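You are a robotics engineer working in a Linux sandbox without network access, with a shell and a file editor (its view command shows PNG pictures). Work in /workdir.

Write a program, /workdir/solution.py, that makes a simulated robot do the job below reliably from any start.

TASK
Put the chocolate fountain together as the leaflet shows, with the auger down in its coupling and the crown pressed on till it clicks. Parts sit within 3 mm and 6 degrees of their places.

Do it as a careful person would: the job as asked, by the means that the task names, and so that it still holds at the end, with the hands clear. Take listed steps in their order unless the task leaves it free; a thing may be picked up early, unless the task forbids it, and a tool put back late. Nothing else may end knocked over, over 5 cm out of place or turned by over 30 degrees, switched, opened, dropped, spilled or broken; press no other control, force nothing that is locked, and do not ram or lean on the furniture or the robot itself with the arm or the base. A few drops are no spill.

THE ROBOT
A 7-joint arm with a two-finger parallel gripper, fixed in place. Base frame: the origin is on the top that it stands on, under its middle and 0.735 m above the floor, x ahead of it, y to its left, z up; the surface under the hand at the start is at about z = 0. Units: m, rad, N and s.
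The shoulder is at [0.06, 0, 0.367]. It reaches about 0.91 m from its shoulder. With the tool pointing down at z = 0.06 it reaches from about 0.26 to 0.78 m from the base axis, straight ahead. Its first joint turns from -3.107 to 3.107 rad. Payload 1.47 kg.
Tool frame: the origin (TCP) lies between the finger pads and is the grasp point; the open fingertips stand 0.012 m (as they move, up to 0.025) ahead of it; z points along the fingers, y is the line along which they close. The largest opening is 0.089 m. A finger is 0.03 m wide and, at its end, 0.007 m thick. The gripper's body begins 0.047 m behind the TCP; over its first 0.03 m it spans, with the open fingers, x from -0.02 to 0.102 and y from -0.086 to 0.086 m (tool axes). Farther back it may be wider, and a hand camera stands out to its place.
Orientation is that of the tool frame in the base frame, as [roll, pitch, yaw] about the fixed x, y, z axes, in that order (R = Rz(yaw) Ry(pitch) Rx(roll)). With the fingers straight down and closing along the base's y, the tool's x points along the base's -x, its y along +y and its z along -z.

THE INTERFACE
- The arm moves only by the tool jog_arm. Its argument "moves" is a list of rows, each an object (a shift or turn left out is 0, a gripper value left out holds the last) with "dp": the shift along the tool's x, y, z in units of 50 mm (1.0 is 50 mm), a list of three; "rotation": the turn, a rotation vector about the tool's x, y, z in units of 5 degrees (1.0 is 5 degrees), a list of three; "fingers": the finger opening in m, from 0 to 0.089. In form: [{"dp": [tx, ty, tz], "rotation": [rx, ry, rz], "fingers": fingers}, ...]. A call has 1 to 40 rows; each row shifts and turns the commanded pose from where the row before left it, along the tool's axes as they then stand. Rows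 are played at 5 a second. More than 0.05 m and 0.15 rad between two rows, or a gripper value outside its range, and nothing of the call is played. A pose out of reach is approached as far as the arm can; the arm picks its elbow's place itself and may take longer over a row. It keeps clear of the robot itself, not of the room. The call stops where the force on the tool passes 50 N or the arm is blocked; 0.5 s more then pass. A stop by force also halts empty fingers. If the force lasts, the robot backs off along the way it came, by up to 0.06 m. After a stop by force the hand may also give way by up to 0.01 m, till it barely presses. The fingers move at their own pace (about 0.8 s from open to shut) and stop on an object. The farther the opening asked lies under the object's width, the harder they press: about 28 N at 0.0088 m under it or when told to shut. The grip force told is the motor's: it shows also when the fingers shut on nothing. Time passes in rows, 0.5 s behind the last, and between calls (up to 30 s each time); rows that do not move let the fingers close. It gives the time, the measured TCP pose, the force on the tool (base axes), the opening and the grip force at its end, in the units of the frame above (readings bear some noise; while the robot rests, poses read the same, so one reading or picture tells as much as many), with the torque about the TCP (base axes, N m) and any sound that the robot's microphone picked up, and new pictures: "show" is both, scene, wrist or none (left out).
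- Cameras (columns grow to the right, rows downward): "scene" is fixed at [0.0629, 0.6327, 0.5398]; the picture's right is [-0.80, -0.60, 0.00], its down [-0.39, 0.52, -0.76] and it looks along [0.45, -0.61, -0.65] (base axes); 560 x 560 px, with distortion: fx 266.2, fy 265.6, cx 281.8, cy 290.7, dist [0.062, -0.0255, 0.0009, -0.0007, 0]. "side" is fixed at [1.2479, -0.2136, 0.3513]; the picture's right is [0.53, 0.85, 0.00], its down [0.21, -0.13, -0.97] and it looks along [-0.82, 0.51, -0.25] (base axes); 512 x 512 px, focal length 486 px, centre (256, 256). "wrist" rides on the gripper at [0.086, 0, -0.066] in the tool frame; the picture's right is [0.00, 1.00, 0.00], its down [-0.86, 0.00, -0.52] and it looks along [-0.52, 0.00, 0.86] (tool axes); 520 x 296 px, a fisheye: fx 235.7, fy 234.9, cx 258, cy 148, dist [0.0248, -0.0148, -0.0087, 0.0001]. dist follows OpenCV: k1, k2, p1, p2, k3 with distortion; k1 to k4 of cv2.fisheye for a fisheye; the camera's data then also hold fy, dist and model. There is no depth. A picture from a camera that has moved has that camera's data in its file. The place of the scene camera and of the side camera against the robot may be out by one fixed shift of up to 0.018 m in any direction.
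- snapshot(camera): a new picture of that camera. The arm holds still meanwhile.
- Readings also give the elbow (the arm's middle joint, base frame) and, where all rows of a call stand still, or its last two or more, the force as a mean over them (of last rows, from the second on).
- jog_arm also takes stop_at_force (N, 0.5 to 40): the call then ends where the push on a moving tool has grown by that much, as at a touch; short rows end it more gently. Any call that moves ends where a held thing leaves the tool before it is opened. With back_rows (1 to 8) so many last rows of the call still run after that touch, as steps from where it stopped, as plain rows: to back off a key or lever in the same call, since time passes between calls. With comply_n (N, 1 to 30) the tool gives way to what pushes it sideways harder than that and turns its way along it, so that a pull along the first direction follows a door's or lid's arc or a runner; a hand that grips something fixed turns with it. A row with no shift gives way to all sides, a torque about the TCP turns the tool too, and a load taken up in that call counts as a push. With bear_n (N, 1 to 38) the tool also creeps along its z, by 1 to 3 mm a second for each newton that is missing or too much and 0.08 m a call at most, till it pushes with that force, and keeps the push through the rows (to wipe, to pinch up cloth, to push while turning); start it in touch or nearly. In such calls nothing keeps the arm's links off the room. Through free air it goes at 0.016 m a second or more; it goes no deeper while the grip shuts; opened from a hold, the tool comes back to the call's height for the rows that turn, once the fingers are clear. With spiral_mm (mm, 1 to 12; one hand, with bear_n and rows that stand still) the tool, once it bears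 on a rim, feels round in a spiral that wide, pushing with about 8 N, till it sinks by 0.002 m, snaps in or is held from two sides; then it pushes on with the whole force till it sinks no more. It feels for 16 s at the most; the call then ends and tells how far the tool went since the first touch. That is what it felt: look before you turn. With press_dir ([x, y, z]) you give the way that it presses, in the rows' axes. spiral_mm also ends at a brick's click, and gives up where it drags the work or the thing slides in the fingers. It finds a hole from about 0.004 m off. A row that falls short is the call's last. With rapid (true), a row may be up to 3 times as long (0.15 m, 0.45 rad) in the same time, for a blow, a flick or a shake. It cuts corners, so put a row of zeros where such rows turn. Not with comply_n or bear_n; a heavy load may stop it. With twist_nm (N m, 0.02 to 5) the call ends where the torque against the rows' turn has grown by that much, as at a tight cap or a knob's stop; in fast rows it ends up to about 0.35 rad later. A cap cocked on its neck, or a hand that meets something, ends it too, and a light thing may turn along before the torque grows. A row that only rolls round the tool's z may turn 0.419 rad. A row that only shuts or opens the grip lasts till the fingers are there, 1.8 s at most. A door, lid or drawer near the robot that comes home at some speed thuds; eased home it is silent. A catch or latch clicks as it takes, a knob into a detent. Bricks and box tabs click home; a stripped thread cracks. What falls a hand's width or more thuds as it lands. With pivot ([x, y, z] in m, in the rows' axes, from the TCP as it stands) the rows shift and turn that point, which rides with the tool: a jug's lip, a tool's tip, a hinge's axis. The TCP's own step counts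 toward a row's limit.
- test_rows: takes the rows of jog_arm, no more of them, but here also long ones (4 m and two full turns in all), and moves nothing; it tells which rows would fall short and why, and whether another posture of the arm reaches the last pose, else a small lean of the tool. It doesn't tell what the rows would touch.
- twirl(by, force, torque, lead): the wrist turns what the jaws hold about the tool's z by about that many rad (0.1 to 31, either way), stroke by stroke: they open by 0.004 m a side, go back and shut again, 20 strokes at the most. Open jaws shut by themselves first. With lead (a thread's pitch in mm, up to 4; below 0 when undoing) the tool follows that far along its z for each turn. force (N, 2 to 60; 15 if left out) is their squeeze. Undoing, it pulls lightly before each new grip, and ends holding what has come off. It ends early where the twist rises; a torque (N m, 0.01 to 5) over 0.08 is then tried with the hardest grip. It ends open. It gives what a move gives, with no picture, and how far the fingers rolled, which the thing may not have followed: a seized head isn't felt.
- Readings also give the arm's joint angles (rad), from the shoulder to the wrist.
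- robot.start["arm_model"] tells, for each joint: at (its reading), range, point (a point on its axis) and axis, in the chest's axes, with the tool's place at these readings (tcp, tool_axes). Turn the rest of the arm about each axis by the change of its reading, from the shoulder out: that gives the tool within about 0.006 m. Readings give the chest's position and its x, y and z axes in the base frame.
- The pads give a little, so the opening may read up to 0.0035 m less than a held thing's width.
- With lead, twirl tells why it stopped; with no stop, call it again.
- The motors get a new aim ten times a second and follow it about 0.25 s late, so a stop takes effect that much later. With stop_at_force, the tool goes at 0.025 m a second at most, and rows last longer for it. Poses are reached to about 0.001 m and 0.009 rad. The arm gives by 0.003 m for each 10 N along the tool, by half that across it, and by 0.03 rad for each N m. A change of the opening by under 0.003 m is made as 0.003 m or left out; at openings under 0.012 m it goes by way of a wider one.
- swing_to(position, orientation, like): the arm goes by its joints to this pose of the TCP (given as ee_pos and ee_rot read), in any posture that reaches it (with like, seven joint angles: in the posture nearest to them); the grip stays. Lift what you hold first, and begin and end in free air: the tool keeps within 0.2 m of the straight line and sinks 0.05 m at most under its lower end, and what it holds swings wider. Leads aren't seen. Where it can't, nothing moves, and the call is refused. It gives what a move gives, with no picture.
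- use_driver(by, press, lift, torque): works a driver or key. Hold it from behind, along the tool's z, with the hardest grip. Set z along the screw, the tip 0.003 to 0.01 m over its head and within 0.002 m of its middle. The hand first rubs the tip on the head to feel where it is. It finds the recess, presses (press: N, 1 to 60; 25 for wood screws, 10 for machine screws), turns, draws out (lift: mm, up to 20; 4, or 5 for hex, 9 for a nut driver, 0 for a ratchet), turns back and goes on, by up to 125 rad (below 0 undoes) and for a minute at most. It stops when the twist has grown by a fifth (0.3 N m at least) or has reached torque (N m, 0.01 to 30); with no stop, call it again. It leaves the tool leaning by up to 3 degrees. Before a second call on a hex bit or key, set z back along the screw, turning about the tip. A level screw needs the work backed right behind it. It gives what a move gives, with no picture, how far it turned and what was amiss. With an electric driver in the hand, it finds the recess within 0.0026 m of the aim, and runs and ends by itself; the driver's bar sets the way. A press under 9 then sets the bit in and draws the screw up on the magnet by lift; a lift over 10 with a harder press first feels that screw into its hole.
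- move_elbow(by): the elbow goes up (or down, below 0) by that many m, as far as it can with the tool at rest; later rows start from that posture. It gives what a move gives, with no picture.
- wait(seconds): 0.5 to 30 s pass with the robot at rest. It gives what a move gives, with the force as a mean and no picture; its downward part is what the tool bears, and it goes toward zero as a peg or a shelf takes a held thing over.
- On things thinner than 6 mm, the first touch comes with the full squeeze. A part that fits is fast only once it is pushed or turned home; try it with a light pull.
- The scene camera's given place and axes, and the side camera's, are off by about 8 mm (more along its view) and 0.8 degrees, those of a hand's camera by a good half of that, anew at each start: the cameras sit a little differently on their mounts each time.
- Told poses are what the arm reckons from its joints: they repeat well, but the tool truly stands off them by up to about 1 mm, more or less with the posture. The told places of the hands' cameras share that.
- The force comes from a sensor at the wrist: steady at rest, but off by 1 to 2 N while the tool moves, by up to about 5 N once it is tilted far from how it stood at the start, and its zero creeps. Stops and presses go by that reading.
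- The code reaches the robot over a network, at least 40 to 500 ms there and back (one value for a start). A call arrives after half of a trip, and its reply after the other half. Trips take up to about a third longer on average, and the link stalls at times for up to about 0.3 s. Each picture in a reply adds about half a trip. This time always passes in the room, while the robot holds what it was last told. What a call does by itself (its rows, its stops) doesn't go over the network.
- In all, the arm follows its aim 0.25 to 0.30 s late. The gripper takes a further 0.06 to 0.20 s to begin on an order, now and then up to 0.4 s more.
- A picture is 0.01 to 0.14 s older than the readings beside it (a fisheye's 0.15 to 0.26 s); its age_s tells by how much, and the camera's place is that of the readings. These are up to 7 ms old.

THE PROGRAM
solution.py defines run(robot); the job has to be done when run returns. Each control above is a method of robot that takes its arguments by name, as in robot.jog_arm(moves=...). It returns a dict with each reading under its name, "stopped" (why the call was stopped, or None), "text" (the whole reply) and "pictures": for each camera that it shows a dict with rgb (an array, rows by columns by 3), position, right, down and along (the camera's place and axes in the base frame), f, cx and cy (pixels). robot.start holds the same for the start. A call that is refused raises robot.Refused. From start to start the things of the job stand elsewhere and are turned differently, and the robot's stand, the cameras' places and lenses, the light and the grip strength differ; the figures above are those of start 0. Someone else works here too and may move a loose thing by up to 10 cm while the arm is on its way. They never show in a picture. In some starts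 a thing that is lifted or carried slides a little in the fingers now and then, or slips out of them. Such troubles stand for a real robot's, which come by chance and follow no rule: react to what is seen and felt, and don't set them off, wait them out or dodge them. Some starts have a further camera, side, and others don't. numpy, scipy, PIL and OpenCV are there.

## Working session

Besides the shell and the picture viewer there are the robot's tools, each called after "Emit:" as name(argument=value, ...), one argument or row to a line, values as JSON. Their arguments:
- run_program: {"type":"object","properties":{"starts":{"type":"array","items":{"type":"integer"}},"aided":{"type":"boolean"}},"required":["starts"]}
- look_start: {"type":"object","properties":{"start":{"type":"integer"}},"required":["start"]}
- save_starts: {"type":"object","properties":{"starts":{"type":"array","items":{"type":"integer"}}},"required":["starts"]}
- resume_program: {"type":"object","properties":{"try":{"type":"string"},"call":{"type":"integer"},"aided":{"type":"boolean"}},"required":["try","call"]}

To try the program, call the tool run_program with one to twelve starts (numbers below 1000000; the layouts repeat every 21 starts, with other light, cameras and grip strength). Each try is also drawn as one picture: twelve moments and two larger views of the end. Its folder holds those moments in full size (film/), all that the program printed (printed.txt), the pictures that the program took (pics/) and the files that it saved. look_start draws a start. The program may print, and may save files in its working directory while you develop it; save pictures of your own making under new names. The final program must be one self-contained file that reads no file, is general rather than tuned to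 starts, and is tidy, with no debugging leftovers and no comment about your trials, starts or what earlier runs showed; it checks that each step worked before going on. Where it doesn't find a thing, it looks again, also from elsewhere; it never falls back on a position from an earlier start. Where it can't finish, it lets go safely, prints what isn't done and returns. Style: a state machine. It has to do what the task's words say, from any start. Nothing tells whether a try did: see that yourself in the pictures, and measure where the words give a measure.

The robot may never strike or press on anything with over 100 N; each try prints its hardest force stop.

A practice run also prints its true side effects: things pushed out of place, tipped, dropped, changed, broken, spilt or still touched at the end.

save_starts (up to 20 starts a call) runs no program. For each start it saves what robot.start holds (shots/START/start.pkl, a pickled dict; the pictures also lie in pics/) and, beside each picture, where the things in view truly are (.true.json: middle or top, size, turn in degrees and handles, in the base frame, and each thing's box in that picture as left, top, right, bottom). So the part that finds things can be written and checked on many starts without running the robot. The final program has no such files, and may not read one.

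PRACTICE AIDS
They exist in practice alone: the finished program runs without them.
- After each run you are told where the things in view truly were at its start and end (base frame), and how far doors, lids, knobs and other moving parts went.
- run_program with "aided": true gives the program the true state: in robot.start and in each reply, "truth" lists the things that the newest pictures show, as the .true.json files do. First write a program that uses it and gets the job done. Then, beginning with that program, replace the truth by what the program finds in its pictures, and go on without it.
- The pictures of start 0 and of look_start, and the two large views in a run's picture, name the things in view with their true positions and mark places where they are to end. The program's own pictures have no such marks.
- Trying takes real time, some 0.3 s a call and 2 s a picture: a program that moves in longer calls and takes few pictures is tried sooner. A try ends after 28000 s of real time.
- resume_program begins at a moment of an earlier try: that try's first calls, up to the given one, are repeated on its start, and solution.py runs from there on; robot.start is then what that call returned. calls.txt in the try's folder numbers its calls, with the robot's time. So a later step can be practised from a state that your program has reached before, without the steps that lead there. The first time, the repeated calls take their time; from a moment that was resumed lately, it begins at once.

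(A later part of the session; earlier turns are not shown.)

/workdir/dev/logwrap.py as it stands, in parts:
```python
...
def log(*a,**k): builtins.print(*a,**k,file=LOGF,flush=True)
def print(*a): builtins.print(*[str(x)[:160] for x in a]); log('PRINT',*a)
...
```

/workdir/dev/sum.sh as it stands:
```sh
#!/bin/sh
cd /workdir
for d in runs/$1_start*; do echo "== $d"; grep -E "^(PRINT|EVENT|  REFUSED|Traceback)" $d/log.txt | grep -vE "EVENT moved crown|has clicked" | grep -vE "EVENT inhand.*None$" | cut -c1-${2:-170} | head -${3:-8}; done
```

```bash
cd /workdir && cp solution.py /tmp/sol_019.py; dev/sum.sh 019 190 7; awk '/STATE grasp small/,0' runs/019_start25/log.txt | cut -c1-210 | head -60
```

```text
== runs/019_start116
EVENT inhand large tier 201 304.1 [-42.9, 37.9, 43.8] tilt 0 [0.696, -0.226, 0.019] gap 0.0405 the held thing left the tool; the commanded pose is now the measured one
PRINT carry, large tier: a swing was stopped: the held thing left the tool; the commanded pose is now the measured one
PRINT lift, small tier: a move was stopped: stopped in row 3: the held thing left the tool; the commanded pose is now the measured one
PRINT grasp, crown: it is not where it was
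== runs/019_start21
PRINT seat, auger: a move was stopped: it fell short
PRINT seat, auger: a move was stopped: it fell short
PRINT seat, auger: a move was stopped: it fell short
PRINT put_back, auger: a move was stopped: it fell short
PRINT put_back, auger: a move was stopped: it fell short
PRINT seat, auger: a move was stopped: it fell short
EVENT inhand auger 250 311.7 [-1.8, 2.4, -2.6] tilt 1 [0.29, 0.283, 0.071] gap 0.0129 stopped in row 6: it sank and bears again, or is held from two sides; the commanded pose is now the meas
== runs/019_start22
EVENT inhand large tier 203 338.7 [-40.4, 54.4, 44.1] tilt 0 [0.324, -0.594, 0.019] gap 0.0413 the held thing left the tool; the commanded pose is now the measured one
PRINT carry, large tier: a swing was stopped: the held thing left the tool; the commanded pose is now the measured one
== runs/019_start23
EVENT moved drive coupling 75 150.8 [0.239, 0.192, 0.017] [0.244, 0.247, 0.017] -72.0 -86.0 0 tcp [0.2383, 0.1923, 0.0442]
PRINT grasp, drive coupling: it has moved
  REFUSED swing_to [1.407, -0.34, -0.969, 2.875, 1.332, 0.442, -2.389] -> [ 1.333  -0.4197 -1.      3.0301  1.4123  0.3902 -2.59  ] [0.2601 0.1912 0.1483] it found no way there; nothing move
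== runs/019_start25
EVENT inhand medium tier 247 350.0 [-1.6, 2.4, -0.5] tilt 1 [0.46, 0.26, 0.163] gap 0.0472 stopped in row 30: the force on the tool changed by as much as was asked; the commanded pose now li
EVENT inhand small tier 275 378.2 [-16.3, -5.6, 20.8] tilt 47 [0.456, 0.256, 0.23] gap 0.0312 stopped in row 2: the held thing left the tool; the commanded pose is now the measured one
PRINT seat, small tier: a move was stopped: stopped in row 2: the held thing left the tool; the commanded pose is now the measured one
PRINT search, small tier: it is not to be seen
PRINT search, small tier: it is not to be seen
PRINT search, small tier: it is not to be seen
PRINT search, small tier: it is not to be seen
== runs/019_start27
EVENT inhand medium tier 233 369.2 [-93.8, -23.9, 93.4] tilt 0 [0.196, -0.309, 0.019] gap 0.0356 the held thing left the tool; the commanded pose is now the measured one
PRINT carry, medium tier: a swing was stopped: the held thing left the tool; the commanded pose is now the measured one
EVENT inhand small tier 294 455.8 [-61.8, 21.5, 219.5] tilt 10 [0.356, -0.19, 0.025] gap 0.0308 the held thing left the tool; the commanded pose is now the measured one
PRINT carry, small tier: a swing was stopped: the held thing left the tool; the commanded pose is now the measured one
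== runs/019_start31
EVENT inhand tower 141 213.2 [2.6, -0.5, 2.1] tilt 0 [0.411, 0.258, 0.159] gap 0.0329 stopped in row 39: the force on the tool changed by as much as was asked; the commanded pose now lies on
EVENT inhand large tier 197 284.7 [-135.7, 45.6, 113.4] tilt 4 [0.575, 0.316, 0.024] gap 0.0407 the held thing left the tool; the commanded pose is now the measured one
PRINT carry, large tier: a swing was stopped: the held thing left the tool; the commanded pose is now the measured one
PRINT lift, crown: a move was stopped: stopped in row 3: the held thing left the tool; the commanded pose is now the measured one
== runs/019_start32
== runs/019_start34
EVENT moved base 14 47.1 [0.49, -0.21, 0.05] [0.514, -0.131, 0.05] -180.0 179.0 0 tcp [0.5279, -0.1722, 0.133]
== runs/019_start36
== runs/019_start37
EVENT moved base 16 50.0 [0.509, -0.141, 0.05] [0.554, -0.079, 0.05] -45.0 -43.0 0 tcp [0.4866, -0.1939, 0.1328]
== runs/019_start41
PRINT survey, basin: not to be seen: crown
PRINT carry, tower: the fountain is not where it was
STATE grasp small tier t 354.3 # 251 cpu 46
  #252 jog_a  t356.3 p[0.4528, 0.217, 0.2428] F[-0.2, 0.7, 1.2] g0.0573  
  #253 swing ([0.14, -0.26, 0.01, 2.54, 0.95, 0.85, -1.9], 'dq 0.01') t357.7 p[0.4374, 0.1697, 0.2928] F[0.0, 0.9, 1.6] g0.0573  
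  #254 swing ([0.22, 0.68, 0.04, 1.87, 1.17, 0.52, -1.99], 'dq 0.04') t359.7 p[0.6292, 0.2099, 0.102] F[-0.2, 0.8, 1.4] g0.0573  
  #256 wait {'seconds': 0.5} t360.9 p[0.6292, 0.2097, 0.1024] F[0.0, 0.8, 1.1] g0.0573  
  #257 snap
  #258 jog_a  t361.9 p[0.6283, 0.2095, 0.1023] F[0.2, 0.7, 1.5] g0.0573  
  #259 jog_a {'stop_at_force': 7} t364.3 p[0.6287, 0.2093, 0.0557] F[-0.1, 0.9, 1.3] g0.0573  
  #260 wait {'seconds': 0.5} t365.4 p[0.6286, 0.2092, 0.0558] F[0.1, 0.7, 1.3] g0.0573  
  #261 snap
  #262 jog_a  t366.5 p[0.6288, 0.2091, 0.0534] F[-0.2, 0.6, 1.5] g0.0573  
  #263 jog_a  t367.9 p[0.6287, 0.209, 0.0534] F[-0.3, 0.6, 1.7] g0.0425  
  #264 wait {'seconds': 0.5} t369.0 p[0.6287, 0.209, 0.0534] F[0.2, 0.8, 1.1] g0.0425  
  #265 snap
  ERR grasp small tier axis [-0.8, -0.7] held [-0.8, -0.5, -0.0] tilt 0
STATE lift small tier t 369.0 # 265 cpu 46
  #266 jog_a  t370.3 p[0.6287, 0.2083, 0.0836] F[-0.1, 0.6, 0.6] g0.0425  
  #267 wait {'seconds': 0.5} t371.4 p[0.6291, 0.2087, 0.0845] F[-0.3, 0.8, 0.8] g0.0425  
  #268 snap
  ERR lift small tier axis [-0.8, -0.7] held [-0.4, 0.2, 0.1] tilt 0
STATE carry small tier t 371.4 # 268 cpu 46
  #269 swing ([0.26, 0.01, 0.05, 1.89, 0.62, 1.38, -1.86], 'dq 0.05') t373.7 p[0.4577, 0.2656, 0.408] F[-0.1, 0.1, 1.2] g0.0421  
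  #270 swing ([0.26, 0.09, 0.07, 2.07, 0.67, 1.16, -2.01], 'dq 0.07') t374.8 p[0.4574, 0.2656, 0.3071] F[-0.7, 0.6, 1.6] g0.0421  
  #272 wait {'seconds': 0.5} t375.9 p[0.4574, 0.2655, 0.3074] F[-0.1, 0.2, 1.4] g0.0421  
  #273 snap
EVENT inhand small tier 274 377.5 [-4.3, -0.5, 4.0] tilt 1 [0.46, 0.259, 0.267] gap 0.0417 None
  #274 jog_a  t377.5 p[0.4611, 0.2574, 0.3073] F[-0.6, 0.4, 1.0] g0.0417  
  ERR carry small tier axis [-0.5, -0.0] held [-0.5, 0.6, 5.9] tilt 1
STATE seat small tier t 377.5 # 274 cpu 47
EVENT inhand small tier 275 378.2 [-16.3, -5.6, 20.8] tilt 47 [0.456, 0.256, 0.23] gap 0.0312 stopped in row 2: the held thing left the tool; the commanded pose is now the measured one
  #275 jog_a  t378.2 p[0.4617, 0.2579, 0.2967] F[-0.2, 0.4, 1.7] g0.0312 stopped in row 2: the held thing left the tool; the commande 
  ERR seat small tier axis [-0.5, -0.0] held [4.2, 4.1, 32.3] tilt 47
PRINT seat, small tier: a move was stopped: stopped in row 2: the held thing left the tool; the commanded pose is now the measured one
STATE back_off small tier t 378.2 # 275 cpu 47
  #276 jog_a  t379.6 p[0.4615, 0.2577, 0.2963] F[-0.5, 0.2, 1.8] g0.0573  
  #277 jog_a  t380.8 p[0.4614, 0.258, 0.327] F[-0.4, 0.2, 1.7] g0.0573  
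  ERR back_off small tier axis [-0.5, -0.0]
STATE review small tier t 380.8 # 277 cpu 47
  #278 jog_a  t382.2 p[0.4614, 0.258, 0.327] F[-0.5, 0.2, 1.6] g0.0889  
  #279 swing ([0.11, 0.2, -0.02, 2.02, 0.79, 1.32, -2.24], 'dq 0.02') t384.1 p[0.4855, 0.1965, 0.2925] F[-0.3, 0.2, 1.9] g0.0889  
  #280 wait {'seconds': 0.5} t385.2 p[0.4854, 0.1967, 0.2925] F[-0.4, 0.2, 2.1] g0.0889  
  #281 snap
  #282 swing ([0.11, 0.13, -0.02, 1.97, 0.77, 1.41, -2.15], 'dq 0.00') t386.5 p[0.4854, 0.1971, 0.3429] F[-0.7, 0.0, 1.7] g0.0889  
  #283 swing ([0.53, 0.26, 0.02, 1.78, 0.06, 1.54, 0.08], 'dq 0.03') t389.8 p[0.418, 0.2404, 0.2951] F[-1.0, -0.7, -0.3] g0.0889  
  #284 swing ([1.04, 0.4, -0.03, 1.58, -0.62, 1.68, 2.3], 'dq 0.03') t393.1 p[0.4327, 0.3237, 0.342] F[-1.4, -0.5, -1.6] g0.0889  
  #285 swing ([1.04, 0.45, -0.03, 1.64, -0.62, 1.58, 2.36], 'dq 0.03') t394.0 p[0.433, 0.3239, 0.292] F[-1.4, -0.1, -1.7] g0.0889  
  #286 wait {'seconds': 0.5} t395.1 p[0.433, 0.3238, 0.292] F[-1.4, -0.4, -1.2] g0.0889  
  #287 snap
  ERR review small tier axis [-0.4, -0.3] foot [-4.0, -4.0, 190.0] tilt 47
STATE search small tier t 395.1 # 287 cpu 51
  #288 swing ([0.93, 0.41, -0.0, 1.82, -0.48, 1.25, 2.34], 'dq 0.00') t400.1 p[0.4309, 0.331, 0.2291] F[-0.9, 0.0, -1.2] g0.0889  
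  #289 wait {'seconds': 0.5} t401.1 p[0.431, 0.3309, 0.2293] F[-0.9, 0.0, -1.1] g0.0889  
  #290 snap
  #291 swing ([0.93, 0.34, 0.0, 1.77, -0.47, 1.36, 2.29], 'dq 0.01') t402.4 p[0.4308, 0.3312, 0.2794] F[-1.0, -0.3, -1.4] g0.0889  
  #292 swing ([0.15, 0.06, 0.01, 1.98, 0.55, 1.28, -2.01], 'dq 0.01') t408.0 p[0.4914, 0.1835, 0.3396] F[-0.5, 0.3, 1.1] g0.0889  
  #293 swing ([0.16, 0.12, 0.02, 2.06, 0.58, 1.16, -2.08], 'dq 0.02') t409.1 p[0.4915, 0.1835, 0.2886] F[-0.6, 0.5, 1.4] g0.0889  
  #294 wait {'seconds': 0.5} t410.2 p[0.4916, 0.1835, 0.289] F[-0.5, 0.5, 1.5] g0.0889  
  #295 snap
  #296 swing ([0.16, 0.21, 0.04, 2.13, 0.63, 1.02, -2.15], 'dq 0.04') t412.3 p[0.4884, 0.1899, 0.2288] F[-0.6, 0.3, 1.5] g0.0889  
  #297 wait {'seconds': 0.5} t413.4 p[0.4884, 0.1901, 0.2294] F[-0.5, 0.5, 1.3] g0.0889  
```

```bash
cd /workdir && awk '/STATE carry auger/,0' runs/019_start21/log.txt | cut -c1-200 | head -50; grep -h "ERR inspect\|ERR press" runs/019_start34/log.txt runs/019_start22/log.txt
```

```text
STATE carry auger t 186.6 # 133 cpu 38
  #134 swing ([0.94, 0.01, 0.16, 2.29, -0.38, 1.21, 2.52], 'dq 0.01') t187.9 p[0.2903, 0.2788, 0.2423] F[0.2, -0.1, -0.3] g0.0129  
  #135 swing ([0.77, 0.16, 0.03, 1.83, -0.45, 1.39, 2.16], 'dq 0.03') t190.0 p[0.4588, 0.2632, 0.3383] F[0.3, -0.1, -0.4] g0.0129  
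  #136 swing ([0.76, 0.21, 0.03, 1.92, -0.47, 1.27, 2.21], 'dq 0.03') t191.7 p[0.459, 0.2626, 0.2883] F[0.0, 0.1, 0.0] g0.0129  
  #138 wait {'seconds': 0.5} t192.8 p[0.4589, 0.2627, 0.2884] F[0.2, 0.2, 0.0] g0.0129  
  #139 snap
  #140 jog_a  t193.9 p[0.4598, 0.2603, 0.2884] F[0.3, 0.0, -0.2] g0.0129  
  ERR carry auger axis [0.7, -0.4] held [1.8, -3.7, 9.3] tilt 1 sq 2.9
STATE seat auger t 193.9 # 140 cpu 38
  #141 jog_a  t194.9 p[0.4606, 0.2621, 0.2699] F[-0.1, -0.8, 7.4] g0.0129  
  #142 jog_a  t195.7 p[0.4603, 0.2619, 0.2697] F[-0.1, -0.5, 15.1] g0.0129  
  ERR seat auger axis [0.7, -0.4] held [2.0, -3.6, 9.6] tilt 1 sq 2.9
PRINT seat, auger: a move was stopped: it fell short
STATE put_back auger t 195.7 # 142 cpu 38
  #143 jog_a {'stop_at_force': 15} t196.7 p[0.4579, 0.2596, 0.2716] F[0.5, -0.2, -0.2] g0.0129  
  #144 jog_a {'stop_at_force': 15} t197.7 p[0.4608, 0.2612, 0.2814] F[0.2, -0.2, -0.1] g0.0129  
  #145 swing ([1.12, -0.11, -0.02, 2.13, -0.36, 1.48, 2.43], 'dq 0.02') t199.9 p[0.292, 0.2781, 0.3408] F[0.4, 0.0, -0.1] g0.0129  
  #146 swing ([1.08, 0.12, -0.0, 2.33, -0.42, 1.08, 2.57], 'dq 0.00') t201.9 p[0.2912, 0.2783, 0.1905] F[0.4, 0.0, -0.1] g0.0129  
  #148 wait {'seconds': 0.5} t203.1 p[0.2913, 0.2784, 0.1906] F[0.3, 0.0, -0.3] g0.0129  
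  #149 snap
  #150 jog_a  t204.3 p[0.2909, 0.2783, 0.1703] F[0.4, 0.0, -0.4] g0.0129  
  #151 jog_a  t205.1 p[0.2909, 0.2794, 0.1712] F[0.4, -0.4, -0.1] g0.0129  
  #152 jog_a  t205.9 p[0.2914, 0.2793, 0.1711] F[0.1, -0.1, -0.1] g0.0129  
  #153 jog_a {'stop_at_force': 4} t207.6 p[0.2921, 0.2797, 0.1616] F[0.2, -0.2, 1.9] g0.0129 stopped in row 4: the force on the tool changed by as much a 
  #154 jog_a  t208.9 p[0.2914, 0.2792, 0.1613] F[0.4, 0.1, 0.0] g0.0276  
  #155 jog_a  t210.1 p[0.2915, 0.2791, 0.2064] F[0.4, 0.2, -0.1] g0.0276  
  ERR put_back auger axis [0.7, -0.4]
STATE see_fountain auger t 210.1 # 155 cpu 38
  #156 jog_a  t211.7 p[0.2915, 0.2791, 0.2061] F[0.2, 0.0, -0.1] g0.0888  
  #157 swing ([0.89, 0.42, -0.01, 1.9, -0.52, 1.16, 2.35], 'dq 0.01') t213.9 p[0.4386, 0.3111, 0.1972] F[0.2, 0.0, 0.1] g0.0888  
  #158 swing ([0.89, 0.52, -0.02, 1.91, -0.54, 1.06, 2.41], 'dq 0.02') t215.6 p[0.4393, 0.3115, 0.1472] F[0.2, -0.1, 0.0] g0.0888  
  #159 wait {'seconds': 0.5} t216.7 p[0.4393, 0.3116, 0.1472] F[0.2, -0.2, 0.0] g0.0888  
  #160 snap
  #161 swing ([0.9, 0.42, -0.01, 1.9, -0.52, 1.15, 2.35], 'dq 0.01') t218.0 p[0.4383, 0.3116, 0.198] F[0.6, -0.1, -0.2] g0.0888  
  #162 swing ([0.22, 0.26, 0.03, 2.15, 0.67, 0.93, -2.18], 'dq 0.03') t223.9 p[0.482, 0.2078, 0.1972] F[-0.5, -0.1, -0.3] g0.0888  
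  #163 swing ([0.27, 0.38, -0.02, 2.16, 0.76, 0.85, -2.29], 'dq 0.02') t224.8 p[0.4827, 0.2078, 0.1466] F[-0.5, -0.3, 0.0] g0.0888  
  #164 wait {'seconds': 0.5} t225.8 p[0.4821, 0.2081, 0.1469] F[-0.3, -0.4, -0.1] g0.0888  
  #165 snap
  #166 swing ([0.27, 0.26, -0.03, 2.16, 0.7, 0.94, -2.2], 'dq 0.01') t227.2 p[0.4815, 0.2073, 0.1966] F[-0.4, 0.1, -0.2] g0.0888  
  #167 swing ([0.89, 0.42, -0.01, 1.9, -0.51, 1.15, 2.35], 'dq 0.01') t233.1 p[0.4392, 0.311, 0.1968] F[0.4, 0.0, -0.1] g0.0888  
  #168 swing ([0.9, 0.52, -0.02, 1.91, -0.54, 1.05, 2.4], 'dq 0.02') t234.0 p[0.4391, 0.3118, 0.1471] F[0.3, 0.2, -0.2] g0.0888  
  #169 wait {'seconds': 0.5} t235.1 p[0.4389, 0.3115, 0.1471] F[0.0, 0.0, 0.0] g0.0888  
  #170 snap
  ERR see_fountain auger axis [0.4, -0.3] turn 2.1
STATE grasp auger t 235.1 # 170 cpu 40
  #171 jog_a  t237.3 p[0.4389, 0.3115, 0.147] F[0.2, -0.1, 0.1] g0.0405  
  #172 swing ([1.04, -0.29, -0.01, 2.77, -0.92, 0.57, 1.8], 'dq 0.02') t239.3 p[0.2906, 0.2781, 0.2174] F[0.0, -0.3, -0.5] g0.0405  
  #174 wait {'seconds': 0.5} t240.4 p[0.2917, 0.278, 0.2166] F[0.1, 0.0, -0.3] g0.0405  
  #175 snap
  #176 jog_a  t241.6 p[0.2921, 0.2814, 0.2163] F[-0.2, 0.0, -0.4] g0.0405  
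  ERR inspect basin axis [0.3, -0.0] foot [0.0, 0.0, 75.0] tilt 0
  ERR inspect drive coupling axis [0.7, -0.1] foot [0.0, 0.0, 87.0] tilt 0
  ERR inspect auger axis [0.3, -0.3] foot [0.0, 0.0, 101.0] tilt 0
  ERR inspect tower axis [0.4, -0.2] foot [0.0, 1.0, 79.0] tilt 0
  ERR inspect lump sieve axis [-1.6, -1.0] foot [-2.0, -2.0, 79.0] tilt 0
  ERR inspect large tier axis [0.9, 0.8] foot [-1.0, -1.0, 112.0] tilt 0
  ERR inspect medium tier axis [-0.0, -0.5] foot [-1.0, -1.0, 148.0] tilt 0
  ERR inspect small tier axis [-0.3, -0.8] foot [-1.0, -1.0, 184.0] tilt 0
  ERR inspect crown axis [-0.1, -1.0] foot [-1.0, -2.0, 230.0] tilt 0
  ERR press_crown crown axis [-0.1, -1.0] foot [0.0, -1.0, 229.0] tilt 0
  ERR inspect basin axis [0.4, -1.0] foot [0.0, 0.0, 75.0] tilt 0
  ERR inspect drive coupling axis [0.1, -0.6] foot [0.0, 0.0, 87.0] tilt 0
  ERR inspect auger axis [-0.0, -0.1] foot [0.0, 0.0, 101.0] tilt 0
  ERR inspect tower axis [0.1, -0.1] foot [1.0, 0.0, 79.0] tilt 0
  ERR inspect lump sieve axis [-1.4, -1.1] foot [-1.0, 0.0, 79.0] tilt 0
  ERR inspect large tier axis [-1.0, -0.2] foot [-1.0, 0.0, 111.0] tilt 1
  ERR inspect medium tier axis [-0.8, -0.5] foot [-1.0, 0.0, 148.0] tilt 0
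  ERR inspect small tier axis [-0.8, -0.2] foot [-1.0, 0.0, 184.0] tilt 0
  ERR inspect crown axis [-0.8, -0.2] foot [-1.0, 0.0, 230.0] tilt 0
  ERR press_crown crown axis [-0.8, -0.2] foot [-1.0, 0.0, 229.0] tilt 0
```

```bash
cd /workdir && grep -E "ERR (grasp|lift|carry|seat) auger" runs/019_start21/log.txt | cut -c1-120 | head -12; cat > dev/y1.py <<'E'
import glob,re,sys,numpy as np,collections
R=collections.defaultdict(list)
for d in sorted(sum([glob.glob('runs/'+a) for a in sys.argv[1:]],[])):
    for l in open(d+'/log.txt'):
        m=re.match(r"  ERR inspect (.*) axis (\[.*?\]) foot (\[.*?\])",l)
        if m: R[m[1]].append((np.hypot(*eval(m[3])[:2]),np.hypot(*eval(m[2]))))
for k,v in R.items():
    v=np.array(v); print(k.ljust(15),'offset mean %.1f'%v[:,0].mean(),np.sort(v[:,0])[-8:].round(1),'axis err mean %.1f max %.1f'%(v[:,1].mean(),v[:,1].max()))
E
python dev/y1.py '01[79]_*'; awk '/STATE carry lump/,/STATE grasp large/' runs/019_start34/log.txt | cut -c1-190; grep -h "EVENT inhand" runs/01[5-9]*/log.txt | grep "None$" | cut -c1-110
```

```text
  ERR grasp auger axis [1.2, -0.8]
  ERR grasp auger axis [1.2, -0.8]
  ERR grasp auger axis [1.2, -0.8]
  ERR grasp auger axis [1.2, -0.8]
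  ERR grasp auger axis [1.2, -0.8] held [2.3, -4.4, 10.3] tilt 1 sq 2.8
  ERR lift auger axis [1.2, -0.8] held [1.3, -4.4, 9.6] tilt 0 sq 2.9
  ERR carry auger axis [0.7, -0.4] held [1.8, -3.7, 9.3] tilt 1 sq 2.9
  ERR seat auger axis [0.7, -0.4] held [2.0, -3.6, 9.6] tilt 1 sq 2.9
  ERR grasp auger axis [0.4, -0.3] held [5.7, -1.2, 10.3] tilt 0 sq -0.1
  ERR lift auger axis [0.4, -0.3] held [5.0, -1.2, 10.5] tilt 0 sq -0.0
  ERR carry auger axis [0.5, -0.6] held [-1.1, -3.8, 9.2] tilt 0 sq 0.3
  ERR seat auger axis [0.5, -0.6] held [-0.2, -3.8, 9.4] tilt 1 sq 0.2
basin           offset mean 0.4 [1. 1. 1. 1. 1. 1. 1. 1.] axis err mean 0.9 max 2.1
drive coupling  offset mean 0.1 [0. 0. 0. 0. 0. 1. 1. 1.] axis err mean 0.8 max 1.6
auger           offset mean 0.4 [1.  1.  1.  1.  1.  1.  1.  1.4] axis err mean 0.7 max 1.6
tower           offset mean 0.9 [1.  1.  1.  1.4 1.4 1.4 1.4 2. ] axis err mean 0.8 max 1.9
lump sieve      offset mean 1.7 [2.2 2.2 2.2 2.2 2.2 2.2 2.8 3.2] axis err mean 1.5 max 3.0
large tier      offset mean 1.0 [1.  1.4 1.4 1.4 1.4 1.4 2.  2.2] axis err mean 1.1 max 2.4
medium tier     offset mean 1.0 [1.  1.4 1.4 1.4 1.4 1.4 1.4 2.2] axis err mean 1.1 max 2.2
small tier      offset mean 0.9 [1.  1.  1.  1.4 1.4 1.4 1.4 2.2] axis err mean 1.1 max 2.0
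crown           offset mean 1.1 [1.  1.4 1.4 1.4 1.4 2.2 2.2 2.2] axis err mean 1.1 max 2.3
STATE carry lump sieve t 262.0 # 180 cpu 34
  #181 swing ([-0.46, 0.49, 0.92, 2.45, -0.57, 1.61, -3.0], 'dq 0.01') t264.3 p[0.2383, 0.0073, 0.1637] F[0.8, -0.3, 0.1] g0.0572  
  #182 swing ([-0.58, 0.5, 0.47, 1.93, 0.11, 1.82, -2.65], 'dq 0.01') t265.9 p[0.3568, 0.0092, 0.2351] F[0.3, 1.3, 1.6] g0.0572  
  #183 swing ([-0.7, 0.52, 0.02, 1.4, 0.78, 2.02, -2.29], 'dq 0.02') t267.5 p[0.5152, -0.1415, 0.3972] F[-0.2, 0.9, 2.2] g0.0572  
  #184 swing ([-0.69, 0.61, 0.02, 1.52, 0.73, 1.85, -2.44], 'dq 0.02') t268.5 p[0.5157, -0.1406, 0.298] F[-0.1, 1.2, 2.3] g0.0572  
  #186 wait {'seconds': 0.5} t269.9 p[0.5154, -0.1406, 0.2979] F[-0.1, 0.9, 2.0] g0.0572  
  #187 snap
  #188 jog_a  t271.3 p[0.5153, -0.1406, 0.2979] F[0.1, 0.9, 2.0] g0.0572  
  ERR carry lump sieve axis [0.4, 2.2] held [0.4, 1.1, 0.7] tilt 1
STATE seat lump sieve t 271.3 # 188 cpu 35
  #189 jog_a  t272.4 p[0.5152, -0.1377, 0.2749] F[0.1, 0.7, 1.9] g0.0572  
  #190 jog_a  t273.2 p[0.5147, -0.1392, 0.2748] F[0.1, 1.0, 1.9] g0.0572  
  #191 jog_a  t274.1 p[0.5162, -0.138, 0.2748] F[0.0, 1.0, 2.0] g0.0572  
  #192 jog_a  t275.0 p[0.5147, -0.1391, 0.2745] F[0.0, 1.2, 2.0] g0.0572  
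  #193 jog_a {'stop_at_force': 4} t282.0 p[0.5153, -0.1373, 0.1534] F[0.0, 1.1, 1.9] g0.0572 stopped in row 32: the force on the tool changed by as much  
  #194 jog_a {'bear_n': 8, 'spiral_mm': 3} t302.5 p[0.5135, -0.1422, 0.119] F[-0.1, -0.4, 10.4] g0.0569  {'the tool went since the first touch': [-0.0022, -0.0044, -0.0002]}
  #195 jog_a {'stop_at_force': 4} t303.7 p[0.5133, -0.1415, 0.119] F[-0.4, 1.2, 3.4] g0.0569 stopped in row 2: the force on the tool changed by as much a 
  #196 jog_a  t305.1 p[0.5119, -0.1422, 0.119] F[0.1, 1.0, 2.1] g0.0727  
  #197 jog_a  t306.6 p[0.5161, -0.1947, 0.1459] F[0.0, 1.1, 2.2] g0.0724  
  ERR seat lump sieve axis [0.4, 2.2]
STATE inspect lump sieve t 306.6 # 197 cpu 35
  #198 wait {'seconds': 0.5} t307.8 p[0.5162, -0.1949, 0.1466] F[-0.1, 1.0, 2.3] g0.0727  
  #199 snap
  ERR inspect lump sieve axis [-1.6, -1.0] foot [-2.0, -2.0, 79.0] tilt 0
STATE grasp large tier t 307.8 # 199 cpu 36
EVENT inhand small tier 287 374.9 [-2.9, 0.7, 5.0] tilt 1 [0.26, -0.411, 0.199] gap 0.0575 None
EVENT inhand lump sieve 165 218.2 [-3.1, 0.3, 1.8] tilt 0 [0.676, -0.365, 0.017] gap 0.0724 None
EVENT inhand lump sieve 185 240.3 [-3.6, -0.2, 1.8] tilt 0 [0.676, -0.365, 0.017] gap 0.0724 None
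EVENT inhand lump sieve 205 260.0 [-4.2, 0.2, 2.0] tilt 0 [0.677, -0.366, 0.017] gap 0.0731 None
EVENT inhand lump sieve 231 292.3 [-4.0, 0.5, 1.8] tilt 0 [0.509, -0.139, 0.092] gap 0.0724 None
EVENT inhand small tier 293 456.5 [-2.1, -0.2, 2.3] tilt 3 [0.472, -0.216, 0.32] gap 0.0416 None
EVENT inhand lump sieve 175 278.8 [-4.5, 0.6, 1.4] tilt 0 [0.214, -0.168, 0.017] gap 0.0732 None
EVENT inhand lump sieve 169 236.8 [-5.9, -0.6, 3.0] tilt 0 [0.271, 0.032, 0.017] gap 0.0724 None
EVENT inhand crown 323 437.4 [-0.9, 2.4, 1.2] tilt 0 [0.459, 0.241, 0.282] gap None None
EVENT inhand basin 201 330.9 [-2.2, -0.2, 5.2] tilt 1 [0.395, -0.13, 0.161] gap 0.0568 None
EVENT inhand auger 111 162.0 [1.5, -0.2, -2.7] tilt 0 [0.41, 0.26, 0.168] gap 0.0275 None
EVENT inhand small tier 265 374.6 [-5.0, 0.0, 5.8] tilt 2 [0.457, 0.267, 0.266] gap 0.0416 None
EVENT inhand basin 42 93.0 [-2.8, 0.6, 4.4] tilt 1 [0.395, -0.129, 0.212] gap 0.0567 None
EVENT inhand auger 135 251.4 [0.9, -3.8, 4.4] tilt 4 [0.504, 0.218, 0.165] gap 0.0277 None
EVENT inhand basin 52 96.4 [-3.9, -0.9, 4.6] tilt 0 [0.496, 0.128, 0.119] gap 0.0567 None
EVENT inhand basin 56 119.2 [1.6, 0.1, -3.0] tilt 0 [0.492, 0.127, 0.094] gap 0.0567 None
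EVENT inhand lump sieve 197 313.6 [-3.0, -0.0, -0.3] tilt 1 [0.491, 0.126, 0.268] gap 0.0564 None
EVENT inhand tower 175 289.0 [-1.9, 0.4, -2.8] tilt 0 [0.495, 0.197, 0.159] gap 0.048 None
EVENT inhand medium tier 269 422.7 [-4.3, 0.9, 3.6] tilt 1 [0.495, 0.199, 0.244] gap 0.0465 None
EVENT inhand basin 71 125.3 [-1.7, 0.5, 2.6] tilt 0 [0.476, -0.22, 0.295] gap 0.0568 None
EVENT inhand basin 45 95.6 [-3.9, 0.0, 5.5] tilt 0 [0.506, -0.126, 0.241] gap 0.0568 None
EVENT inhand auger 217 280.4 [-2.4, -0.7, -2.4] tilt 1 [0.291, 0.284, 0.082] gap 0.0129 None
EVENT inhand auger 226 287.4 [1.4, -2.7, -1.4] tilt 3 [0.288, 0.279, 0.07] gap 0.0129 None
EVENT inhand auger 351 444.0 [2.7, 0.8, 1.3] tilt 0 [0.46, 0.26, 0.168] gap 0.0276 None
EVENT inhand medium tier 467 587.0 [-3.5, 1.9, 0.2] tilt 0 [0.46, 0.259, 0.321] gap 0.0465 None
EVENT inhand small tier 500 627.1 [-3.3, 1.0, 1.8] tilt 1 [0.457, 0.267, 0.369] gap 0.0416 None
EVENT inhand small tier 274 377.5 [-4.3, -0.5, 4.0] tilt 1 [0.46, 0.259, 0.267] gap 0.0417 None
EVENT inhand small tier 355 566.2 [-1.5, -0.4, 3.0] tilt 1 [0.49, -0.209, 0.199] gap 0.058 None
EVENT inhand tower 134 198.9 [-5.5, 0.3, 2.2] tilt 2 [0.444, 0.246, 0.438] gap 0.0329 None
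```

```bash
cd /workdir; wc -l src/*.py; cat src/00_head.py src/10_parts.py
```

```text
   71 src/00_head.py
  157 src/10_parts.py
  316 src/15_vision.py
  347 src/20_arm.py
  604 src/30_job.py
 1495 total
"""Puts the chocolate fountain together in the order of its leaflet.

Everything is found with the wrist camera, whose true place on the hand is first worked out from
several views of the table. Each part is a round body whose circles are fitted to the pictures:
on its tray, in the fingers and on the fountain. `Job` is the state machine that does the work.
"""
from collections import Counter
from dataclasses import dataclass, field

import cv2
import numpy as np
from scipy.optimize import least_squares
from scipy.spatial.transform import Rotation

UP = np.array([0.0, 0.0, 1.0])


class Trouble(Exception):
    """A step did not work; the state machine decides how to go on."""


class NoWay(Trouble):
    """The arm cannot get there that way; nothing has been touched."""


def turn(vector):
    return Rotation.from_rotvec(vector).as_matrix()


def turn_vector(matrix):
    return Rotation.from_matrix(matrix).as_rotvec()


def tipping(start, end):
    """The shortest turn from one direction to another."""
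    return Rotation.align_vectors([end], [start])[0].as_matrix()


def angle_between(a, b):
    return np.arctan2(np.linalg.norm(np.cross(a, b)), a @ b)


def level(angle):
    return np.array([np.cos(angle), np.sin(angle), 0.0])


def bearing(vector):
    return np.arctan2(vector[1], vector[0])


def wrap(angle, period=2 * np.pi):
    return (angle + period / 2) % period - period / 2


def around(count):
    return np.arange(count) * 2 * np.pi / count


def at_height(place, z):
    return np.array([place[0], place[1], z])


def flat_distance(a, b):
    return float(np.hypot(a[0] - b[0], a[1] - b[1]))


def tool_axes(heading, lean):
    """Tool axes with the camera toward `heading` and the fingers leaning that way by `lean`."""
    x = np.cos(lean) * level(heading) + np.sin(lean) * UP
    z = np.sin(lean) * level(heading) - np.cos(lean) * UP
    return np.column_stack([x, np.cross(z, x), z])


# ---------------------------------------------------------------- the fountain's parts

# A circle shows as a step in colour. A thin rim shows as two steps from near by and as a ridge from afar.
STEP, NEAR_STEP, FAR_RIDGE = range(3)


@dataclass(eq=False)
class Shape:
    """A round body, in radii and heights over its foot.

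    outlines: lines along its surface; rings: (radius, height, kind) of circles that show in a picture;
    paint: (colour, sign, radius, height) of circles that have a colour (sign 1) or lack it (sign -1),
    the body's own colour first.
    """
    outlines: list
    rings: list
    paint: tuple = ()

    def __post_init__(self):
        self.radius, self.height = np.vstack(self.outlines).max(0)
        self.skins = [np.vstack([np.linspace(a, b, 2 + int(abs(b[1] - a[1]) / 0.004)) for a, b in zip(line, line[1:])])
                      for line in self.outlines]
        marks = np.array([(r * np.cos(a), r * np.sin(a), z, -np.sin(a), np.cos(a), 0, kind, number)
                          for number, (r, z, kind) in enumerate(self.rings) for a in around(36 + int(500 * r))])
        self.points, self.tangents, self.kinds, self.ring_of = marks[:, :3], marks[:, 3:6], marks[:, 6], marks[:, 7]


def rim(inner, outer, z):
    return [(inner, z, NEAR_STEP), (outer, z, NEAR_STEP), ((inner + outer) / 2, z, FAR_RIDGE)]


def dome(bore, radius, height, colour):
    """A tier or the sieve: a collar on a skirt."""
    collar, neck = bore + 0.0045, height - 0.01
    outline = [(bore, neck), (bore, height), (collar, height), (collar, neck),
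               (0.4 * collar + 0.6 * radius, 0.6 * neck), (radius, 0)]
    return Shape([outline], [(bore, height, STEP), (bore, neck, NEAR_STEP), (collar, height, STEP), (radius, 0, STEP)],
                 ((colour, 1, radius - 0.008, 0.4 * neck), ("pale" if colour == "steel" else colour, -1, radius + 0.007, 0),
                  ("dark", 1, 0.6 * bore, height)))


@dataclass
class Part:
    """A part, how it is held and where it goes.

    width, opening: the grip's width and that of the fingers as they come; depth: how far under the top
    the pads reach; leans: the tool's leans in degrees, best first; entry, seat: the foot's height on the
    fountain where it can first touch and where it ends; square: whether it sits on a square.
    """
    name: str
    shape: Shape
    width: float
    opening: float
    depth: float
    leans: tuple
    entry: float
    seat: float
    square: bool = False


BASE = Shape(
    [[(0, 0.099), (0.004, 0.099), (0.004, 0.086), (0.0073, 0.086), (0.0073, 0.075), (0.058, 0.075), (0.075, 0.006),
      (0.075, 0)]],
    [(0.0073, 0.086, STEP), (0.058, 0.075, STEP), (0.075, 0.003, STEP)],
    (("maroon", 1, 0.02, 0.075), ("maroon", 1, 0.05, 0.075), ("maroon", -1, 0.1, 0.03)))
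SHAFT_PAINT = (("grey", 1, 0.003, 0.09),)
BASIN = Part("basin", Shape(
    [[(0.0076, 0), (0.0076, 0.011), (0.0115, 0.011), (0.0115, 0.003), (0.0262, 0.003), (0.0262, 0.0135),
      (0.029, 0.0135), (0.029, 0.003), (0.06, 0.003), (0.081, 0.027), (0.081, 0.038), (0.083, 0.038),
      (0.083, 0.026), (0.061, 0)]],
    [(0.0076, 0.011, STEP), *rim(0.0262, 0.029, 0.0135), *rim(0.0809, 0.083, 0.038)],
    (("steel", 1, 0.045, 0.003), ("steel", 1, 0.07, 0.015), ("pale", -1, 0.092, 0.035))),
    0.058, 0.072, 0.033, (30, 15, 0, 40, 46), 0.1, 0.075)
COUPLING = Part("drive coupling", Shape(
    [[(0, 0.026), (0.009, 0.026), (0.009, 0)]],
    [(0.0092, 0.026, STEP), (0.009, 0, STEP)],
    (("red", 1, 0.0065, 0.026), ("red", 1, 0.006, 0.013), ("red", -1, 0.02, 0.015))),
    0.018, 0.027, 0.017, (30, 15, 45, 0, 55, 63, -15), 0.099, 0.087, square=True)
AUGER = Part("auger", Shape(
    [[(0, 0.133), (0.0065, 0.133), (0.0065, 0.117), (0.011, 0.117), (0.011, 0.014), (0.004, 0.012), (0.004, 0)]],
    [(0.0064, 0.133, STEP)],
    (("cream", 1, 0.004, 0.133), ("steel", 1, 0.005, 0.08), ("steel", 1, 0.005, 0.03), ("pale", -1, 0.02, 0.03),
     ("cream", -1, 0.014, 0.133))),
    0.013, 0.04, 0.015, (30, 15, 0, 40), 0.113, 0.101, square=True)
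TOWER = Part("tower", Shape(
    [[(0.0123, 0.12), (0.0123, 0.16), (0.0164, 0.16), (0.0164, 0.125), (0.019, 0.122), (0.019, 0.089),
      (0.0217, 0.086), (0.0217, 0.053), (0.0244, 0.05), (0.0244, 0)]],
    [(0.0123, 0.16, STEP), (0.0164, 0.16, STEP)],
    (("steel", 1, 0.014, 0.16), ("dark", 1, 0.007, 0.16))),
    0.033, 0.05, 0.03, (30, 15, 0, 40), 0.235, 0.079)
SIEVE = Part("lump sieve", dome(0.0249, 0.0449, 0.025, "black"), 0.058, 0.071, 0.009, (63, 66), 0.23, 0.079)
LARGE = Part("large tier", dome(0.0222, 0.0619, 0.03, "steel"), 0.053, 0.067, 0.009, (45, 55, 62), 0.23, 0.112)
MEDIUM = Part("medium tier", dome(0.0195, 0.0499, 0.03, "steel"), 0.048, 0.062, 0.009, (40, 30, 55, 15), 0.23, 0.148)
SMALL = Part("small tier", dome(0.017, 0.039, 0.03, "steel"), 0.043, 0.057, 0.009, (35, 20, 50, 0), 0.23, 0.184)
CROWN = Part("crown", Shape(
    [[(0.0122, 0.012), (0.0122, 0.0135), (0.0263, 0.021), (0.0263, 0.029), (0.028, 0.029), (0.028, 0.019),
      (0.0205, 0.012), (0.0205, 0)]],
    [(0.0122, 0.0135, STEP), *rim(0.0263, 0.028, 0.029)],
    (("steel", 1, 0.018, 0.018), ("dark", 1, 0.007, 0.0135), ("pale", -1, 0.035, 0.025))),
    0.056, 0.069, 0.011, (30, 15, 45, 0, 55, -15), 0.241, 0.231)
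LEAFLET_ORDER = [BASIN, COUPLING, AUGER, TOWER, SIEVE, LARGE, MEDIUM, SMALL, CROWN]
TRAY_FLOOR, TRAY_RIM, SOCKET_TOP = 0.004, 0.012, 0.018


def fountain_shape(count):
    """The base with the first `count` parts on it."""
    layers = [(BASE, 0.0)] + [(part.shape, part.seat) for part in LEAFLET_ORDER[:count]]
    return Shape([[(r, z + foot) for r, z in line] for shape, foot in layers for line in shape.outlines],
                 [(r, z + foot, kind) for shape, foot in layers for r, z, kind in shape.rings],
                 () if count else BASE.paint)


FOUNTAINS = [fountain_shape(count) for count in range(len(LEAFLET_ORDER) + 1)]


@dataclass
class Body:
    """A shape at a place. A fit to a picture also tells how well it matched, from 0 to 1."""
    shape: Shape
    foot: np.ndarray
    up: np.ndarray = field(default_factory=UP.copy)
    match: float = 0.0

    @property
    def frame(self):
        return tipping(UP, self.up)

    @property
    def top(self):
        return self.foot + self.shape.height * self.up

    def placed(self, points):
        return self.foot + points @ self.frame.T

    def posts(self):
        """Upright cylinders (x, y, radius, foot, top) that cover the body."""
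        radius, side = self.shape.radius, np.hypot(*self.up[:2])
        spine = np.linspace(self.foot, self.top, 1 + int(side * self.shape.height / 0.012))
        if len(spine) == 1:
            return [(*self.foot[:2], radius, self.foot[2] - side * radius, self.top[2] + side * radius)]
        return [(x, y, radius, 0.0, z + side * radius) for x, y, z in spine]

    def hides(self, eye, points):
        """Which of the points this body hides from an eye that is over them."""
        frame = self.frame
        eye, points = (eye - self.foot) @ frame, (points - self.foot) @ frame
        hidden = np.zeros(len(points), bool)
        for skin in self.shape.skins:
            rise = skin[:, 1] - points[:, 2:]
            share = rise / np.maximum(eye[2] - points[:, 2:], 1e-6)
            ray = points[:, None, :2] + share[..., None] * (eye - points)[:, None, :2]
            outside = np.linalg.norm(ray, axis=2) > skin[:, 0]
            between = (rise > 0.001) & (share < 1)
            hidden |= ((outside[:, 1:] != outside[:, :-1]) & between[:, 1:] & between[:, :-1]).any(1)
        return hidden
```

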